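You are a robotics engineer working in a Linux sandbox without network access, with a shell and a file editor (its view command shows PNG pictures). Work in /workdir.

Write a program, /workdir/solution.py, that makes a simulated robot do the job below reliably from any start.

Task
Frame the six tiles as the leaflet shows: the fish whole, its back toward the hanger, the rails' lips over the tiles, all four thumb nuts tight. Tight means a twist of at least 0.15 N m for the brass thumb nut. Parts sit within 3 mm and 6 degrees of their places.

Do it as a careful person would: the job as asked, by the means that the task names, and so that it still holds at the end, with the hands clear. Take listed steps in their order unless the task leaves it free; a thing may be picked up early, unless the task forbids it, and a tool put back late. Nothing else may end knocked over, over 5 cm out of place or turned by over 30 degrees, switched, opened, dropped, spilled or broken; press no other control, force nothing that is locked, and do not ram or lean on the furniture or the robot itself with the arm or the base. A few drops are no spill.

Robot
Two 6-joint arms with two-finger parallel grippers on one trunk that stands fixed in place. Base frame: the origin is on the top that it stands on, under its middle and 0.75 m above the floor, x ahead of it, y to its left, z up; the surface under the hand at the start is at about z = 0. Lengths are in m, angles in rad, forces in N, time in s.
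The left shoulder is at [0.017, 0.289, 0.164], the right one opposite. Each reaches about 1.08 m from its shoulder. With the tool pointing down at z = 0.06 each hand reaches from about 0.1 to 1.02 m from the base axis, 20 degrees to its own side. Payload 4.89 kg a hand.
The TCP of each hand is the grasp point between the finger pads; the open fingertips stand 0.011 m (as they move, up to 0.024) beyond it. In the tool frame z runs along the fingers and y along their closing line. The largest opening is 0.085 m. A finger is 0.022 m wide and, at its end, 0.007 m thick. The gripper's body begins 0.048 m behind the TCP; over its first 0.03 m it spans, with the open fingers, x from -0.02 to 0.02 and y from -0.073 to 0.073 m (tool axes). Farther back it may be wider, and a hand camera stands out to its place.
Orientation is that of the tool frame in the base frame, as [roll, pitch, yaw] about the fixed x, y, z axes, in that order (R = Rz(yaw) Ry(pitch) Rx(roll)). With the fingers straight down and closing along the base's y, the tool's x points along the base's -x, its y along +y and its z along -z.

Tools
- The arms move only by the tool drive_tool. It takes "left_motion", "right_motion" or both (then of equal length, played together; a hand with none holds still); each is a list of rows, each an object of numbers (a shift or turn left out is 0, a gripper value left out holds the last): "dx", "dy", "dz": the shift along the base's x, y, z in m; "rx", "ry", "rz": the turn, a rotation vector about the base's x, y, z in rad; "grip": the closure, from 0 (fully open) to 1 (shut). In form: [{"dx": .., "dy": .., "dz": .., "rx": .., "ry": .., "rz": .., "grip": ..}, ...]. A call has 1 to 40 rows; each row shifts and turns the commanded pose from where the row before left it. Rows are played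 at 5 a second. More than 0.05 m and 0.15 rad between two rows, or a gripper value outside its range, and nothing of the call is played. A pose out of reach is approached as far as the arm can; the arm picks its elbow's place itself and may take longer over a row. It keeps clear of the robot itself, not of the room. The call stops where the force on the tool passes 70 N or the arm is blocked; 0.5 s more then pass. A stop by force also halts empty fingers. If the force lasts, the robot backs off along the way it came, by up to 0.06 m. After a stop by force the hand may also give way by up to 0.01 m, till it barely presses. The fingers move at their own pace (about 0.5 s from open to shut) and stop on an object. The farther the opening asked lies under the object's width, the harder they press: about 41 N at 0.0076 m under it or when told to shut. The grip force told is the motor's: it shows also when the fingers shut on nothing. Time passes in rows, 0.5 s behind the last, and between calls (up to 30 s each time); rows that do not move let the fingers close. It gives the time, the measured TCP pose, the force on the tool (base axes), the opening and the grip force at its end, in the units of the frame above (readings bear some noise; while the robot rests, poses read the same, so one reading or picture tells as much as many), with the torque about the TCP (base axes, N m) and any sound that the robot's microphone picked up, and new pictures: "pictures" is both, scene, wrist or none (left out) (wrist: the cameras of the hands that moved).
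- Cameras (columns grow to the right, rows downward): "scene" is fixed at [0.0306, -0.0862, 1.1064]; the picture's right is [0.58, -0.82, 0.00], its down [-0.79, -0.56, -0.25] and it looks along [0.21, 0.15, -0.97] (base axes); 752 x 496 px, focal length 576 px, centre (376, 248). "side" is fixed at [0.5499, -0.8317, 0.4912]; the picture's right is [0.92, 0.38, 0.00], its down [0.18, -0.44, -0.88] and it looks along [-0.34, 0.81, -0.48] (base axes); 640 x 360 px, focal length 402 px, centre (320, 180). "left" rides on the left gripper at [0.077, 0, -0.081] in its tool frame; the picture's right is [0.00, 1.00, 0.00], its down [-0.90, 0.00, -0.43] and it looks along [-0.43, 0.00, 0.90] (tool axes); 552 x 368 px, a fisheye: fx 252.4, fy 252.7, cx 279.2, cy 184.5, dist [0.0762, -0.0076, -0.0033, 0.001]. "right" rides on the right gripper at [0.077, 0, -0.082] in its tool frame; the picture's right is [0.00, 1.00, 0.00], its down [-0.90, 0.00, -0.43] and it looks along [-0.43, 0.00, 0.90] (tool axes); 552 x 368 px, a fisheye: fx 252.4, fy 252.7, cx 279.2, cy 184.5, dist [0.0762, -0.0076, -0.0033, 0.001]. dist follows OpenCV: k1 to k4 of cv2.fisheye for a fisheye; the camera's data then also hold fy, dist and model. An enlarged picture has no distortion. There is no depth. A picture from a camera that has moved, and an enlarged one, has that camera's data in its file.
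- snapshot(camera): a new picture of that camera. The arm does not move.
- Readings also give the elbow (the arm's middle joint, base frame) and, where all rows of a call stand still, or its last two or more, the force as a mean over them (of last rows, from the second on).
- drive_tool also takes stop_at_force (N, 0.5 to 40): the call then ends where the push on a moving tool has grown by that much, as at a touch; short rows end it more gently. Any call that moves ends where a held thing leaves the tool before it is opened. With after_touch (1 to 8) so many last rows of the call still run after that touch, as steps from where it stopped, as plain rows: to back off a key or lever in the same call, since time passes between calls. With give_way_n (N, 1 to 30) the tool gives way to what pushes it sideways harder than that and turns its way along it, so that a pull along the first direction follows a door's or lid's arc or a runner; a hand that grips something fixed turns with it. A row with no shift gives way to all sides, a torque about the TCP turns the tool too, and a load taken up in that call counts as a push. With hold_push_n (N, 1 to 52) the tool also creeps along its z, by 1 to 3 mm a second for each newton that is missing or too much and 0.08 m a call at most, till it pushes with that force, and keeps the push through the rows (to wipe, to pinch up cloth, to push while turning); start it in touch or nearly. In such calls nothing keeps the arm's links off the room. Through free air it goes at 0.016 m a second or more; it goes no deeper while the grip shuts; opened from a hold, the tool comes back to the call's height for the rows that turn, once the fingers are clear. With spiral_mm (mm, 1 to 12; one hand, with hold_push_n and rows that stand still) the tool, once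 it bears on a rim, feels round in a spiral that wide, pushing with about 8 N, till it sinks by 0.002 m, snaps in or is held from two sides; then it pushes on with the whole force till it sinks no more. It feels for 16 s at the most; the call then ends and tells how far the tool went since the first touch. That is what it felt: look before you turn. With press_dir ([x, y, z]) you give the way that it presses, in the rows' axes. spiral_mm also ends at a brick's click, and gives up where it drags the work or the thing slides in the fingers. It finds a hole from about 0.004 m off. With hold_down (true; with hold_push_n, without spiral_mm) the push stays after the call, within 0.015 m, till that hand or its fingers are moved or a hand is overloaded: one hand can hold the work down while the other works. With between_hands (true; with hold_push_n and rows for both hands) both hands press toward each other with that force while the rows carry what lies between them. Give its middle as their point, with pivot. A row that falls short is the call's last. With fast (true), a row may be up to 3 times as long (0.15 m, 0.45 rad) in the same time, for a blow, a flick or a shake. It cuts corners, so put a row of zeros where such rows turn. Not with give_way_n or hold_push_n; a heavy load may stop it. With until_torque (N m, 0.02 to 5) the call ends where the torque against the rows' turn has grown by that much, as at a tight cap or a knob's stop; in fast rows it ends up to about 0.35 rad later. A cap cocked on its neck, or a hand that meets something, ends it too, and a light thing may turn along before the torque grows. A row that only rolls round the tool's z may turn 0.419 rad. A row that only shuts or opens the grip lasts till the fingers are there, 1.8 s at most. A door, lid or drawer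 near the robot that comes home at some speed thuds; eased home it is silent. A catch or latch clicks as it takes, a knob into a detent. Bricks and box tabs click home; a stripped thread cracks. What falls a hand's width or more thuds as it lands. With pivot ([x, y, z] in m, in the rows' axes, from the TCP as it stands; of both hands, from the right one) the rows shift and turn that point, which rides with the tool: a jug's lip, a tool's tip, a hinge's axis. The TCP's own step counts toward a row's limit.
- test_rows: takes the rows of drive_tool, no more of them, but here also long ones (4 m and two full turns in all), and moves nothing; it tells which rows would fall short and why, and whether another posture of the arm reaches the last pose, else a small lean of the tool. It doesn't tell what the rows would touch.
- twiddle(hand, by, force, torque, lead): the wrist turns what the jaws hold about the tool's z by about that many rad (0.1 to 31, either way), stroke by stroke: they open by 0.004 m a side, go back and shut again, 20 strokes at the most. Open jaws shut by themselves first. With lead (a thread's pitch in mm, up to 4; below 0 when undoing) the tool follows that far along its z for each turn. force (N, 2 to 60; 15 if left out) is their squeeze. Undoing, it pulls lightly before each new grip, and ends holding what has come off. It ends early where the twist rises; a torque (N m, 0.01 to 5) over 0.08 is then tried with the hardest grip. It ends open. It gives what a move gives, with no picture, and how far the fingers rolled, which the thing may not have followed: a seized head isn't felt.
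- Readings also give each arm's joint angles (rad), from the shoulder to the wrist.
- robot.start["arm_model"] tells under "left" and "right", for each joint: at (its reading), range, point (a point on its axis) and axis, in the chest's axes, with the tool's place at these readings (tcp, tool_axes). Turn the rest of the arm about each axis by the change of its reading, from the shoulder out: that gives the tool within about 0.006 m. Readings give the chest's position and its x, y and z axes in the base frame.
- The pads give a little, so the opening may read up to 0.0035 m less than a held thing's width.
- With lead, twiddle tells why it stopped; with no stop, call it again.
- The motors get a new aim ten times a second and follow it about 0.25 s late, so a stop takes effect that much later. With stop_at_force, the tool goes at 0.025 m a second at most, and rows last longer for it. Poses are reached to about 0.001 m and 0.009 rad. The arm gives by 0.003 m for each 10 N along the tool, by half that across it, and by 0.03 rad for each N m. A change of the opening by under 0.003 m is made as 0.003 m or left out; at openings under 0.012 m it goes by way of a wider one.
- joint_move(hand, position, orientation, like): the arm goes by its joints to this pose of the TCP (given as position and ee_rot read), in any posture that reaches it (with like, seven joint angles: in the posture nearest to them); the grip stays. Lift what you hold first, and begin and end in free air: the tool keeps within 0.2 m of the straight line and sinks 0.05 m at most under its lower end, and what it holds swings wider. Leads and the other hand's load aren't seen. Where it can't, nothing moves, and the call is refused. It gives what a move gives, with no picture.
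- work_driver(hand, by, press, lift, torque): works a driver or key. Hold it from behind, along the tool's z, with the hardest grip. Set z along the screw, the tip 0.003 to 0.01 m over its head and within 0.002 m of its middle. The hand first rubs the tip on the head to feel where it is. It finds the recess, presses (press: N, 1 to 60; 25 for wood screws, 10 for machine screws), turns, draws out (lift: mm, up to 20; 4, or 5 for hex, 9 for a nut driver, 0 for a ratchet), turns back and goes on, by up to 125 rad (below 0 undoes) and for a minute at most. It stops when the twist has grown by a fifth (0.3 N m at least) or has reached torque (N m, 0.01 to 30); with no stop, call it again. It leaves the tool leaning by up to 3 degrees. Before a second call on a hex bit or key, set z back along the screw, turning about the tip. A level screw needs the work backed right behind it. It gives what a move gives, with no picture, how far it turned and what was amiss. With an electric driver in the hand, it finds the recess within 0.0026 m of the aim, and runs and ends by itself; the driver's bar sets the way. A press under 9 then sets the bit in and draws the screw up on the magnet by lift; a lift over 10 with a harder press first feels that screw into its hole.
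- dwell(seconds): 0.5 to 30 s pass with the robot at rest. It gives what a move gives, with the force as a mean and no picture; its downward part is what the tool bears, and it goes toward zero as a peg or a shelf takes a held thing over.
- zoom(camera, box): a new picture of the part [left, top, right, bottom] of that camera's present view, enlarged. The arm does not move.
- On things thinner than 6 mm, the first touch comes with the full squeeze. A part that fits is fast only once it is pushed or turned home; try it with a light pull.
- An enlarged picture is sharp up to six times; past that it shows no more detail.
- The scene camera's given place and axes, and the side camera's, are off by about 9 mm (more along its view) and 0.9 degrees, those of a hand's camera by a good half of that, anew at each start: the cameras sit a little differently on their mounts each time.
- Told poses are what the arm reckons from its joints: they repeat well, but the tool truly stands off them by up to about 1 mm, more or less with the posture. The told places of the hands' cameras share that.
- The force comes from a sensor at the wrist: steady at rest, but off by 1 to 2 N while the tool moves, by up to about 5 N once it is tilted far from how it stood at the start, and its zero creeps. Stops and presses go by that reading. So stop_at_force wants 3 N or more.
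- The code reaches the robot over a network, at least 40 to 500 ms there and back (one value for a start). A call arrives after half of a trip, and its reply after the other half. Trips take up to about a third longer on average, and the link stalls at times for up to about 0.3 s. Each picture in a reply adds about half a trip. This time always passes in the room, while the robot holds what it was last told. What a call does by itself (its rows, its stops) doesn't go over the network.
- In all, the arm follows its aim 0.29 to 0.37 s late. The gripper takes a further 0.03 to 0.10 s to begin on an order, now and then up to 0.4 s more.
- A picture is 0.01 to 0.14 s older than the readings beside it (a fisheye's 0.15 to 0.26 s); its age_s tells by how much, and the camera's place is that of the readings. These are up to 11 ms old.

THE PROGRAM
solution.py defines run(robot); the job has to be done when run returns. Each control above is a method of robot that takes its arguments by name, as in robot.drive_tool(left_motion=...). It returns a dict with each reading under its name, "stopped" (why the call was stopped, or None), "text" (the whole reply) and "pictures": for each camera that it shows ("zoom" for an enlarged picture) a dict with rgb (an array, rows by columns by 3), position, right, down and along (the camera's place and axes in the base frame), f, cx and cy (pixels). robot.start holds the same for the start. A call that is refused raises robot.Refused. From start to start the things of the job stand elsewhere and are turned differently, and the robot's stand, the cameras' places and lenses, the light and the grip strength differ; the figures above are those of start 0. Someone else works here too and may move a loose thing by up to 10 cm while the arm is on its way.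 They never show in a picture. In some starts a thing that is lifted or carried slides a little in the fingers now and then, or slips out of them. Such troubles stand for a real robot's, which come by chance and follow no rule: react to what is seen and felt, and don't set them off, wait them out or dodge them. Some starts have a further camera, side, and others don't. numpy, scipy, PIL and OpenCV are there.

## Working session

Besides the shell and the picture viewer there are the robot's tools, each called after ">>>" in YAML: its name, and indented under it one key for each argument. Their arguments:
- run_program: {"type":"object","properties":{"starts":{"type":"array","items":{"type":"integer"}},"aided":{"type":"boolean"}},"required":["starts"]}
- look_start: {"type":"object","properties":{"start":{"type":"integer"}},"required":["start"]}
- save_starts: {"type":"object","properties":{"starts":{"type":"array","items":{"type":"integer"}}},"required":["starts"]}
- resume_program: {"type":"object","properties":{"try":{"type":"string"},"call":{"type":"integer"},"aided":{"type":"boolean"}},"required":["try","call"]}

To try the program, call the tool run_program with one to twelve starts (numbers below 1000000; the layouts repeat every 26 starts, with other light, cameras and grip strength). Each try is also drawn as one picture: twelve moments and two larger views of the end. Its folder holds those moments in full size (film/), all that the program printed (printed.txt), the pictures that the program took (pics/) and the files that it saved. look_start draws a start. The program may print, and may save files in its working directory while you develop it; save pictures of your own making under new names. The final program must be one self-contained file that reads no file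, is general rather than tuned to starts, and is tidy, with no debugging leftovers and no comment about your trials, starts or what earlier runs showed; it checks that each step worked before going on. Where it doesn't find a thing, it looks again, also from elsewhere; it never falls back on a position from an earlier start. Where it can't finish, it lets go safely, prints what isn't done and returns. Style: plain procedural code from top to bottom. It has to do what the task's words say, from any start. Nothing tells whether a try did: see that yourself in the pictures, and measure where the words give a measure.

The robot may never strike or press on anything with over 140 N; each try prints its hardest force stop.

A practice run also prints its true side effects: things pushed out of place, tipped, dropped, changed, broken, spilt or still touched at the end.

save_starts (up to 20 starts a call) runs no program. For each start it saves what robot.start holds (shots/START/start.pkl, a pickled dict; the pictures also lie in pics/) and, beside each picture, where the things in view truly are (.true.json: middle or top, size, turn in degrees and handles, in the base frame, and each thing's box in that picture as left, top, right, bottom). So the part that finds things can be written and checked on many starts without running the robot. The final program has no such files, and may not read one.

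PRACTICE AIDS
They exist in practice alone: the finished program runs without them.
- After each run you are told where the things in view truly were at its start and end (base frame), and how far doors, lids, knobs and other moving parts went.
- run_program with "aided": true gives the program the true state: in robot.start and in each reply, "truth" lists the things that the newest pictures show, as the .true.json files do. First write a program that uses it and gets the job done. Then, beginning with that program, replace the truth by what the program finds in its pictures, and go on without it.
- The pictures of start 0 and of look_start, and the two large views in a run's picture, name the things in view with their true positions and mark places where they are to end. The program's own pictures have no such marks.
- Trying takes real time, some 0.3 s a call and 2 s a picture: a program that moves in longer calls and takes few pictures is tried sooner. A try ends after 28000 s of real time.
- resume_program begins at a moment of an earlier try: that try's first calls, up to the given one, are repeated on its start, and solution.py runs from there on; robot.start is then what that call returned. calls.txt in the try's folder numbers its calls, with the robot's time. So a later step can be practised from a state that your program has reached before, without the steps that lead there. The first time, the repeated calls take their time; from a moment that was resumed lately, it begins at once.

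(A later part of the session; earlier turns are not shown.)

```bash
cd /workdir; wc -l src/*.py; cat src/00_head.py src/10_geometry.py src/20_shapes.py src/30_fit.py
```

```text
   121 src/00_head.py
    44 src/10_geometry.py
    70 src/20_shapes.py
   214 src/30_fit.py
   211 src/35_find.py
   133 src/37_stray.py
   155 src/40_motion.py
   253 src/50_plan.py
   113 src/55_calibrate.py
   111 src/60_survey.py
   253 src/70_choose.py
    95 src/75_recover.py
   454 src/80_handle.py
   123 src/90_job.py
  2350 total
"""Frames six picture tiles on their backboard: tiles, short rails, long rails, then the thumb nuts."""

from functools import cache
from itertools import islice, product

import cv2
import numpy as np
from numpy.linalg import inv
from scipy import fft
from scipy.ndimage import gaussian_filter1d
from scipy.optimize import least_squares
from scipy.spatial.distance import cdist
from scipy.spatial.transform import Rotation

MM = 0.001
HANDS = ("left", "right")
STUDS = [(x * 87.1 * MM, y * 61.6 * MM) for x, y in ((1, 1), (-1, -1), (1, -1), (-1, 1))]
BOARD_TOP = 14 * MM
FRAME_TOP = 29 * MM
PIXEL_CENTRE = 0.5
FISHEYE_RIM = 1.1
EDGE_NOISE = 0.5
REACHES = (1.5, 1.0, 0.6, 0.4)
WIDE_REACHES = (4.0, 2.5) + REACHES
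SCENE_ERROR = 0.03
DRAWN_BACK = 0.38
FULL_GAP = 85.2 * MM
AIM_STEP = np.repeat([MM, np.radians(0.5)], 3)
SPOT_SCALE = np.repeat([1, 0.2], 3)
TOOL_TO_HAND = np.diag([-1.0, 1.0, -1.0])

ARM_BASE = {"left": np.array([0.06, 0.42]), "right": np.array([0.06, -0.42])}
INWARD = {"left": -1, "right": 1}
HAND_LENGTH = 0.242
WRIST_ASIDE = 0.134
WRIST_RANGE = 2.9
ARMS_APART = 0.025
AMPLE = 0.025
POLE = np.array([(0, 0, z, 0.053) for z in (0.0, 0.02, 0.04)] + [(0, 0, 0.075, 0.037)]
                + [(x, y, 0.0975, 0.015) for x in np.arange(-0.056, 0.065, 0.015) for y in (-0.015, 0, 0.015)]
                + [(0.015 - 0.24 * z, 0, z, 0.025) for z in np.arange(0.11, 0.8, 0.025)])
LEAFLET = (0.42, 0.145, 0.265)
WALL_BEHIND_LEAFLET = 0.19
OUTSKIRTS = [np.sort(np.array([(x, side * y, -1), (2, side * 2, z)]), axis=0)
             for x, y, z in ((0.5, 0.42, 0.08), (-0.2, 0.59, 0.1), (0.2, 0.6, 0.28), (-2, 0, 0.046)) for side in (-1, 1)]
TRAVEL_HEIGHTS = (0.085, 0.105, 0.125, 0.15)
CARRYING_PACE = 0.03
BUMP = 10
PARKING_HEIGHT = 0.33
TILE_PITCH = 51 * MM
TILE_PLACES = {"pink": (0, 1), "blue": (-1, 1), "yellow": (1, 1), "purple": (0, -1), "green": (-1, -1), "orange": (1, -1)}

# For each kind: the grip's offset across the part, the width gripped, the fingertips' height and the hand's turns.
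GRIPS = {"tile": (0, 48 * MM, 4.5 * MM, 4), "short rail": (2.1 * MM, 25.8 * MM, 10 * MM, 2),
         "long rail": (2.1 * MM, 25.8 * MM, 10 * MM, 2), "nut": (0, 24 * MM, 5 * MM, 18)}
HOVER = {"tile": 13 * MM, "short rail": 30 * MM, "long rail": 26 * MM, "nut": 28 * MM}
DITHERS = np.array([(0, 0), (1, 0), (-1, 0), (0, 1), (0, -1)]) * MM
RUBBING = [(r * np.cos(turn), r * np.sin(turn)) for r in (1.3 * MM, 2 * MM) for turn in np.arange(12) * np.pi / 6] + [(0, 0)]
SHUT_FINGERS = np.array([11, 9.8]) * MM
THREAD_PITCH = 1 * MM
LONGEST_RUN = 50
TIGHT = 0.17
AMPLY_TIGHT = 0.23
TIGHTENING_STEP = np.radians(4)
BOARD_SPREADS = [2 * MM, 2 * MM, MM, 0.003, 0.003, 0.02]
HANDIEST_PLACE = (0.3, 0)
TOW = 42 * MM
STAND_OFF = 9 * MM
OFF_THE_RIBS = 1.5 * MM
RIB_PLAY = 0.8 * MM
GRIP_PLAY = 10 * MM
LEANS = np.radians([0, 15, -15, 30, -30, 50, -45])
RAIL_SLIDES = np.array([0, -22, 22, -40, 40]) * MM
LAYING_TILTS = np.radians(list(product(range(-45, 56, 5), range(-55, 56, 5))))
STEEPEST_GRIP = 0.72
MEETING_PLACES = [(x, y) for x in (0.3, 0.24, 0.36) for y in (0, 0.08, -0.08, 0.16, -0.16, 0.24, -0.24)]
WIDEST_MEETING = np.radians(130)
MEETING_RUN_UP = 0.1
STROKES = np.radians([140, 100, 70, 45])

# The leaflet's picture, in mm from its middle with the tiles pushed together, and its colours.
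FISH_BACK = [(-62.7, 0), (-60, 5), (-56, 9.2), (-50, 13.5), (-43, 17), (-34, 20.2), (-24, 22.8), (-11, 23), (-2, 21.2),
             (15.2, 15.5), (32, 6.5), (41, 0)]
FISH_FINS = [[(-11.5, 23), (15.3, 39.2), (15.3, 10)], [(-7.3, -23), (10.7, -38.3), (12, -10)],
             [(35.5, 0), (64.5, 29.2), (57.3, 0), (64.5, -29.2)]]
FISH_SPOTS = [(-17.1, 11.8), (-3.2, 6.5), (10.8, 7.5), (27.5, 2.6), (-18.5, -5.7), (-6.1, -12.9), (7.6, -5.7), (20, -4.5)]
FISH_EYE = (-46, 6.3)
FISH_LINES = [[(-35.2, 18), (-31, 10), (-28.7, 3), (-28.7, -3), (-31, -10), (-35.2, -18)], [(-60, -4), (-51, -7.7)]]
WEEDS = [[(x + 2.2 * np.cos((y + 26.5) / 2.5), y) for y in range(-46, -23)] for x in (-63.1, -54, 36.7)]
BUBBLES = [((-53.8, 37.6), 3.7), ((-61.7, 25.3), 2.5)]
PAINTS = {"blue": (62, 108, 165), "pink": (212, 130, 152), "yellow": (205, 175, 52), "green": (78, 135, 66),
          "purple": (128, 90, 165), "orange": (212, 115, 46), "white": (220, 216, 198), "line": (55, 54, 50),
          "spot": (165, 110, 82)}
BENCH = np.array([(-0.07, -0.58), (0.62, 0.58)])
GRAIN = 2 * MM
STEEPEST_SLANT = np.radians(52)

# For each kind: how well its outline has to match, and how like it the thing has to look.
CERTAINTY = {"tile": (0.55, 0.6), "long rail": (0.62, 0.35), "short rail": (0.62, 0.35), "nut": (0.7, 0.65)}
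TINTS = {"tile": (0, 0, 0), "long rail": (-1, -2, 0), "short rail": (-1, -2, 0), "nut": (0, 4, -4)}
KIT = {"tile": 6, "long rail": 2, "short rail": 2, "nut": 4}

# Where the left hand stands to look over its half of the bench, as x, y and yaw; the right hand mirrors it.
LOOKOUTS = [(0.37, 0.11, 0), (0.38, 0.36, 0), (0.3, 0.38, np.pi), (0.13, 0.2, np.pi / 2), (0.19, 0.08, np.pi),
            (0.24, 0.24, 0), (0.45, 0.33, np.pi / 2), (0.22, 0.46, np.pi), (0.1, 0.14, -np.pi / 2)]
LOOKOUT_HEIGHT = 0.22
GLANCES = np.array([(0.02, 0.045, 0.02), (-0.05, 0, 0.03), (0.02, -0.045, 0.02), (0.05, 0, 0.04)])
STRAY_REACH = 0.13
HEAVIEST_PART = 1.7
STEEPEST_BIND = 0.35
SHOVE = 25 * MM

# For each kind: the shift, height, tilt and turn within which a part that has fallen counts as lying in a slot.
SLOT_REACH = {"tile": (11 * MM, 3.5 * MM, 0.08, 0.25), "short rail": (3 * MM, 2.5 * MM, 0.06, 0.05),
              "long rail": (3 * MM, 2.5 * MM, 0.06, 0.05), "nut": (2 * MM, 7.5 * MM, 0.12, np.inf)}
MOST_ATTEMPTS = 30
MOST_SEARCHES = 2
OUTLOOKS = np.float32([(np.sqrt(1 - z * z) * np.cos(2.4 * n), np.sqrt(1 - z * z) * np.sin(2.4 * n), z)
                       for n, z in enumerate(np.linspace(-0.99, 0.99, 100))])

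cell = {}

# ---------------------------------------------------------------- poses

def pose_at(x=0.0, y=0.0, z=0.0, yaw=0.0):
    c, s = np.cos(yaw), np.sin(yaw)
    return np.array([[c, -s, 0, x], [s, c, 0, y], [0, 0, 1, z], [0, 0, 0, 1.0]])


def small_move(step):
    """The pose for a shift (three numbers) and a rotation vector (three more)."""
    pose = np.eye(4)
    pose[:3, :3] = cv2.Rodrigues(np.array(step[3:6], float))[0]
    pose[:3, 3] = step[:3]
    return pose


def moved(pose, points):
    return np.asarray(points, float) @ pose[:3, :3].T + pose[:3, 3]


def yaw_of(pose):
    return float(np.arctan2(pose[1, 0], pose[0, 0]))


def wrapped(angle):
    return (angle + np.pi) % (2 * np.pi) - np.pi


def levelled(pose, z):
    return pose_at(pose[0, 3], pose[1, 3], z, yaw_of(pose))


def apart(a, b):
    return float(np.linalg.norm(a[:2, 3] - b[:2, 3]))


def differ(a, b, shift, turn):
    return apart(a, b) > shift or abs(yaw_of(inv(a) @ b)) > turn


def from_box(points, box):
    """How far points lie outside a box, given by its low and high corner; below 0 inside it."""
    beyond = np.maximum(box[0] - points, points - box[1])
    return np.linalg.norm(np.maximum(beyond, 0), axis=-1) + np.minimum(beyond.max(axis=-1), 0)

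# ---------------------------------------------------------------- shapes
# A shape has its origin under its middle. Lines, ribs and rings are its edges, boxes and posts hide what lies
# behind them, and its bulk is what the fingers keep off.

def shape_of(outline, boxes=(), posts=(), rings=(), lines=(), ribs=(), bulk=None):
    """A shape from measures in mm. The edges of its boxes count among its lines, but for the seams between them."""
    lines = [np.array(line, float) for line in lines]
    for low, high in boxes:
        corners = [np.where(pick, high, low) for pick in np.ndindex(2, 2, 2)]
        edges = [np.array([corners[i], corners[i | bit]]) for i in range(8) for bit in (1, 2, 4) if not i & bit]
        lines += [edge for edge in edges if sum(from_box(edge.mean(axis=0), box) < 0.01 for box in boxes) == 1]
    return {"outline": np.array(outline) * MM, "boxes": [np.array(box) * MM for box in boxes],
            "posts": [np.array(post) * MM for post in posts], "lines": [line * MM for line in lines],
            "rings": [(*np.array(ring[:4]) * MM, ring[4]) for ring in rings],
            "ribs": [np.array(rib) * MM for rib in ribs], "bulk": np.array(bulk or [outline]) * MM}


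def rail_shape(hole, lip, lap_bottom, lap_top):
    """A rail along x, its lip toward +y, with a half lap and a hole at either end."""
    end, body = hole + 10.8, hole - 11.4
    return shape_of([(-end, -11, 0), (end, 15, 15)],
                    boxes=[[(-body, -10.8, 0), (body, 10.8, 15)], [(-lip, 10.8, 11), (lip, 15, 15)],
                           [(body, -10.8, lap_bottom), (end, 10.8, lap_top)],
                           [(-end, -10.8, lap_bottom), (-body, 10.8, lap_top)]],
                    rings=[(side * hole, 0, z, 3.6, 24) for side in (-1, 1) for z in (lap_bottom, lap_top)])


def board_shape():
    corners = [(97.8, 72.4, 14), (-97.8, 72.4, 14), (-97.8, -72.4, 14), (97.8, -72.4, 14)]
    studs = [(x / MM, y / MM) for x, y in STUDS]
    return shape_of([(-98, -72.5, 0), (98, 72.5, 37)],
                    lines=[(corners[i - 1], corners[i]) for i in range(4)],
                    ribs=[[(-70, 0, 16.2), (70, 0, 16.2)]] + [[(x, -45, 16.2), (x, 45, 16.2)] for x in (-25.5, 25.5)],
                    posts=[(x, y, 2.85, 14, 35.5) for x, y in studs],
                    rings=[(x, y, 37.1, 1.9, 10) for x, y in studs],
                    bulk=[[(-98, -72.5, 0), (98, 72.5, 14)], [(-15, 72.5, 0), (15, 94.5, 10)]]
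                    + [[(x - 3, y - 3, 0), (x + 3, y + 3, 37)] for x, y in studs])


def fingertip_drop(gap):
    """How far the fingertips stand under the TCP at this opening."""
    return float(np.interp(gap / MM, [0, 24.5, 34.3, 48.5, 64.3, 85], [23.8, 23.6, 22.8, 21.1, 17.8, 11])) * MM


def gripper_shape(gap):
    """What of a gripper may hide things, in the hand's frame: z up, y along the closing line, the camera at -x."""
    half, tip = gap / MM / 2, -fingertip_drop(gap) / MM
    finger = [[(-11.7, half - 0.7, tip - 0.7), (11.7, half + 8.5, tip + 38)],
              [(-10, half, tip + 12), (10, half + 17, tip + 38)],
              [(-20, 7, tip + 36), (20, half + 45, 60)]]
    other = [[(low[0], -high[1], low[2]), (high[0], -low[1], high[2])] for low, high in finger]
    return shape_of([(-20, -73, tip), (20, 73, 140)], boxes=finger + other + [[(-30, -45, 46), (30, 45, 140)]])


def outline_corners(shape, pose, margin=0.0):
    low, high = shape["outline"] + [[-margin, -margin, 0], [margin, margin, 0]]
    return moved(pose, [np.where(pick, high, low) for pick in np.ndindex(2, 2, 2)])


SHAPES = {
    "board": board_shape(),
    "stud": shape_of([(-3, -3, 0), (3, 3, 8.1)], posts=[(0, 0, 2.85, 0.5, 6.5)], rings=[(0, 0, 8.1, 1.9, 20)]),
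    "tile": shape_of([(-24, -24, 0), (24, 24, 10)], boxes=[[(-23.9, -23.9, 0), (23.9, 23.9, 10)]]),
    "short rail": rail_shape(61.6, 45.8, 0, 7.5),
    "long rail": rail_shape(87.1, 75.1, 7.5, 15),
    "nut": shape_of([(-12, -12, 0), (12, 12, 14)], posts=[(0, 0, 11.9, 5, 13.5), (0, 0, 7.6, 0.5, 5)],
                    rings=[(0, 0, 14, 3.28, 48), (0, 0, 14, 11.3, 44), (0, 0, 4.4, 11.6, 44), (0, 0, 0, 7.6, 20),
                           (0, 0, 0, 3.28, 48)]),
}

# ---------------------------------------------------------------- pictures

def camera_pose(picture):
    pose = np.eye(4)
    axes = np.stack([picture["right"], picture["down"], picture["along"]], axis=1)
    pose[:3, :3] = Rotation.from_matrix(axes).as_matrix()
    pose[:3, 3] = picture["position"]
    return pose


def make_view(picture, correction, blockers=()):
    """A picture with its corrected camera pose and the (pose, shape) pairs that may hide things in it."""
    return {"rgb": picture["rgb"], "pose": camera_pose(picture) @ correction, "dist": picture.get("dist"),
            "f": np.array([picture["f"], picture.get("fy", picture["f"])]),
            "centre": np.array([picture["cx"], picture["cy"]]) - PIXEL_CENTRE, "blockers": list(blockers),
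            "log": np.log(picture["rgb"].astype(np.float32) + 25.0)}


def pixels(view, points):
    """Where points, given in the camera's frame, show in the picture."""
    flat, depth = points[..., :2], points[..., 2]
    if view["dist"] is None:
        return view["centre"] + view["f"] * flat / np.maximum(depth, 1e-3)[..., None]
    radius = np.maximum(np.linalg.norm(flat, axis=-1), 1e-9)
    angle = np.minimum(np.arctan2(radius, depth), 1.5)
    bent = angle * np.polyval([*view["dist"][::-1], 1.0], angle ** 2)
    return view["centre"] + view["f"] * flat * (bent / radius)[..., None]


def project(view, points):
    return pixels(view, moved(inv(view["pose"]), points))


def in_picture(view, uv, border=3):
    height, width = view["rgb"].shape[:2]
    inside = ((uv >= border) & (uv < [width - 1 - border, height - 1 - border])).all(axis=-1)
    if view["dist"] is not None:
        inside &= np.linalg.norm((uv - view["centre"]) / view["f"], axis=-1) < FISHEYE_RIM
    return inside


def sample(image, uv):
    uv = np.asarray(uv, np.float32)
    return cv2.remap(image, uv[..., 0], uv[..., 1], cv2.INTER_LINEAR, borderMode=cv2.BORDER_REPLICATE)


def hidden(points, eye, solids):
    """Which points the solids hide from the eye; all in the base frame."""
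    result = np.zeros(len(points), bool)
    for pose, shape in solids:
        start = moved(inv(pose), points)
        ray = moved(inv(pose), eye) - start
        ray[np.abs(ray) < 1e-9] = 1e-9
        length = np.linalg.norm(ray, axis=1)
        for low, high in shape["boxes"]:
            a, b = (low - start) / ray, (high - start) / ray
            enter, leave = np.minimum(a, b).max(axis=1), np.maximum(a, b).min(axis=1)
            result |= (np.minimum(leave, 1) - np.maximum(enter, 0)) * length > 0.3 * MM
        for x, y, radius, bottom, top in shape["posts"]:
            offset = start[:, :2] - (x, y)
            square = (ray[:, :2] ** 2).sum(axis=1)
            middle = -(offset * ray[:, :2]).sum(axis=1) / square
            half = np.sqrt(np.maximum(middle ** 2 - ((offset ** 2).sum(axis=1) - (0.97 * radius) ** 2) / square, 0))
            a, b = (bottom - start[:, 2]) / ray[:, 2], (top - start[:, 2]) / ray[:, 2]
            enter = np.maximum(np.maximum(middle - half, np.minimum(a, b)), 0)
            leave = np.minimum(np.minimum(middle + half, np.maximum(a, b)), 1)
            result |= (leave - enter) * length > 0.3 * MM
    return result


def seen(view, points, solids=()):
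    return (in_picture(view, project(view, points))
            & ~hidden(points, view["pose"][:3, 3], view["blockers"] + list(solids)))


# ---------------------------------------------------------------- fitting a shape's edges to pictures

def points_along(lines, rings, thinning=1):
    """Points on rings and on lines, given as (start, end, spacing, whether a rib); their directions; which are ribs."""
    points, directions, ribs = [], [], []
    for a, b, spacing, rib in lines:
        length = np.linalg.norm(b - a)
        count = max(2 // thinning, 1, int(length / spacing))
        points.append(a + np.outer((np.arange(count) + 0.5) / count, b - a))
        directions.append(np.tile((b - a) / length, (count, 1)))
        ribs.append(np.full(count, rib))
    for x, y, z, radius, count in rings:
        angle = np.linspace(0, 2 * np.pi, count // thinning, endpoint=False)
        points.append(np.stack([x + radius * np.cos(angle), y + radius * np.sin(angle), z + 0 * angle], axis=1))
        directions.append(np.stack([-np.sin(angle), np.cos(angle), 0 * angle], axis=1))
        ribs.append(np.zeros(len(angle), bool))
    return np.vstack(points), np.vstack(directions), np.concatenate(ribs)


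def edge_samples(view, shape, pose):
    """Points on the shape's visible edges, the edges' directions and which of them are thin ribs."""
    eye = moved(inv(pose), view["pose"][:3, 3])
    lines = [(a, b, 3 * MM, False) for a, b in shape["lines"]] + [(a, b, 3 * MM, True) for a, b in shape["ribs"]]
    for x, y, radius, bottom, top in shape["posts"]:
        away = np.hypot(eye[0] - x, eye[1] - y)
        for side in (-1, 1) if away > 0.02 else ():
            angle = np.arctan2(eye[1] - y, eye[0] - x) + side * np.arccos(radius / away)
            foot = [x + radius * np.cos(angle), y + radius * np.sin(angle)]
            lines.append((np.array([*foot, bottom]), np.array([*foot, top]), 1.2 * MM, False))
    points, directions, ribs = points_along(lines, shape["rings"])
    keep = seen(view, moved(pose, points), [(pose, shape)])
    return points[keep], directions[keep], ribs[keep]


def edge_profiles(view, to_camera, points, directions, ribs, reach):
    """The edge strength along each sample's normal, up to reach (m) to either side."""
    in_camera = moved(to_camera, points)
    uv = pixels(view, in_camera)
    along = pixels(view, moved(to_camera, points + 0.1 * MM * directions)) - uv
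    along /= np.maximum(np.linalg.norm(along, axis=1, keepdims=True), 1e-9)
    normal = along[:, ::-1] * [-1, 1]
    scale = view["f"][0] / np.linalg.norm(in_camera, axis=1) * MM
    unit = max(1.0, 0.15 * np.median(scale))
    half = int(np.ceil(2 * reach / MM * np.median(scale) / unit)) + 10
    offsets = np.arange(-half, half + 1) * unit / 2
    spots = uv[:, None] + offsets[None, :, None] * normal[:, None]
    colours = np.mean([sample(view["log"], spots + t * unit * along[:, None]) for t in (-2, -1, 0, 1, 2)], axis=0)
    strength = np.linalg.norm(gaussian_filter1d(colours, 1.6, axis=1, order=1), axis=2) * 2
    if ribs.any():
        width = max(2.0, 1.8 * np.median(scale) / unit)
        grey = colours[ribs, :, 2] - colours[ribs, :, 0]
        strength[ribs] = np.maximum(-gaussian_filter1d(grey, width, axis=1, order=2), 0) * width ** 2
    return {"uv": uv, "normal": normal, "scale": scale, "offsets": offsets, "strength": strength, "unit": unit}


def nearest_edges(profiles, reach):
    """For each sample the offset (pixels) of the best edge near it, and that edge's strength."""
    strength, offsets = profiles["strength"], profiles["offsets"]
    before, middle, after = strength[:, :-2], strength[:, 1:-1], strength[:, 2:]
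    spread = np.maximum(reach / MM * profiles["scale"], 1.2)[:, None]
    peaks = np.where((middle >= before) & (middle > after), middle, 0)
    best = (np.sqrt(peaks) * np.exp(-(offsets[1:-1] / spread) ** 2)).argmax(axis=1)
    row = np.arange(len(best))
    bend = np.minimum(before[row, best] - 2 * middle[row, best] + after[row, best], -1e-9)
    shift = np.clip(0.5 * (before[row, best] - after[row, best]) / bend, -0.5, 0.5)
    return offsets[best + 1] + shift * (offsets[1] - offsets[0]), peaks[row, best]


def fit_edges(views, shape, place, spreads, reaches=REACHES):
    """Finds the numbers x for which place(x, view), the shape's pose, lays its edges on those in the views.

    Spreads tell how far each number is expected to lie from zero. Gives x and the share of edges that were met:
    of those along the shape or those across it, whichever is less, and the stricter the smaller the last reach is.
    """
    spreads = np.asarray(spreads, float)
    x = np.zeros(len(spreads))
    share = 0.0
    for reach in reaches:
        slopes, misses, trusts, tolerances, ways = [], [], [], [], []
        for view in views:
            points, directions, ribs = edge_samples(view, shape, place(x, view))
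            if len(points) < 8:
                continue
            from_base = inv(view["pose"])
            profiles = edge_profiles(view, from_base @ place(x, view), points, directions, ribs, 2 * reach * MM)
            offset, strength = nearest_edges(profiles, reach * MM)
            shifted = [pixels(view, moved(from_base @ place(x + step, view), points)) for step in 1e-5 * np.eye(len(x))]
            slope = ((np.array(shifted) - profiles["uv"]) * profiles["normal"]).sum(axis=2).T / 1e-5
            slopes.append(slope / profiles["scale"][:, None])
            misses.append(offset / profiles["scale"])
            trusts.append(np.clip((strength - 0.012) / 0.03, 0, 1))
            tolerances.append(np.maximum(0.75 * reach, 0.8 / profiles["scale"]))
            ways.append(directions[:, :2] ** 2 + directions[:, 2:] ** 2)
        if not slopes:
            return x, 0.0
        slope, miss, trust, tolerance, way = (np.concatenate(a) for a in (slopes, misses, trusts, tolerances, ways))
        step = np.zeros(len(x))
        for _ in range(6):
            weight = trust / (1 + ((miss - slope @ step) / (0.4 * max(reach, 0.5))) ** 2) ** 2 / EDGE_NOISE ** 2
            normal = slope.T @ (slope * weight[:, None]) + np.diag(spreads ** -2)
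            step = np.linalg.solve(normal, slope.T @ (weight * miss) - x / spreads ** 2)
        x = x + step
        met = (np.abs(miss - slope @ step) < tolerance) * np.minimum(2 * trust, 1)
        share = float(((met @ way + 8 * met.mean()) / (way.sum(axis=0) + 8)).min())
    return x, share


def search_edges(views, shape, pose, reach, turn):
    """The pose, up to reach (m) and turn (rad) from the given one, at which the shape's edges meet most contrast."""
    size = max(np.abs(np.array(shape["outline"])).max(), 0.01)
    grid = reach / 7
    shifts = np.linspace(-reach, reach, 15)
    turns = np.linspace(-turn, turn, 2 * min(int(np.ceil(turn * size / grid)), 6) + 1)
    steps = np.stack(np.meshgrid(shifts, shifts, turns), axis=-1).reshape(-1, 3)
    score = np.zeros(len(steps))
    for view in views:
        points, directions, ribs = edge_samples(view, shape, pose)
        if len(points) < 8:
            continue
        to_camera = inv(view["pose"]) @ pose
        profiles = edge_profiles(view, to_camera, points, directions, ribs, 1.5 * reach + turn * size)
        spacing = profiles["unit"] / 2
        blur = max(0.4 * grid / MM * np.median(profiles["scale"]) / spacing, 0.5)
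        strength = gaussian_filter1d(np.minimum(profiles["strength"], 0.1), blur, axis=1)
        shifted = [pixels(view, moved(to_camera @ pose_at(a, b, 0, c), points)) for a, b, c in 1e-5 * np.eye(3)]
        slope = ((np.array(shifted) - profiles["uv"]) * profiles["normal"]).sum(axis=2) / 1e-5
        index = np.rint((steps @ slope - profiles["offsets"][0]) / spacing).astype(int)
        score += strength[np.arange(len(points)), np.clip(index, 0, strength.shape[1] - 1)].sum(axis=1)
    x, y, yaw = steps[np.argmax(score - 1e-3 * np.linalg.norm(steps, axis=1))]
    return pose @ pose_at(x, y, 0, yaw)


def fit_pose(views, shape, pose, spreads, reach=0.0, turn=0.0, reaches=REACHES):
    """Refines a pose in all six ways, after a search along the shape's own plane if reach is given."""
    if reach:
        pose = search_edges(views, shape, pose, reach, turn)
    x, share = fit_edges(views, shape, lambda x, view: pose @ small_move(x), spreads, reaches)
    return pose @ small_move(x), share
```

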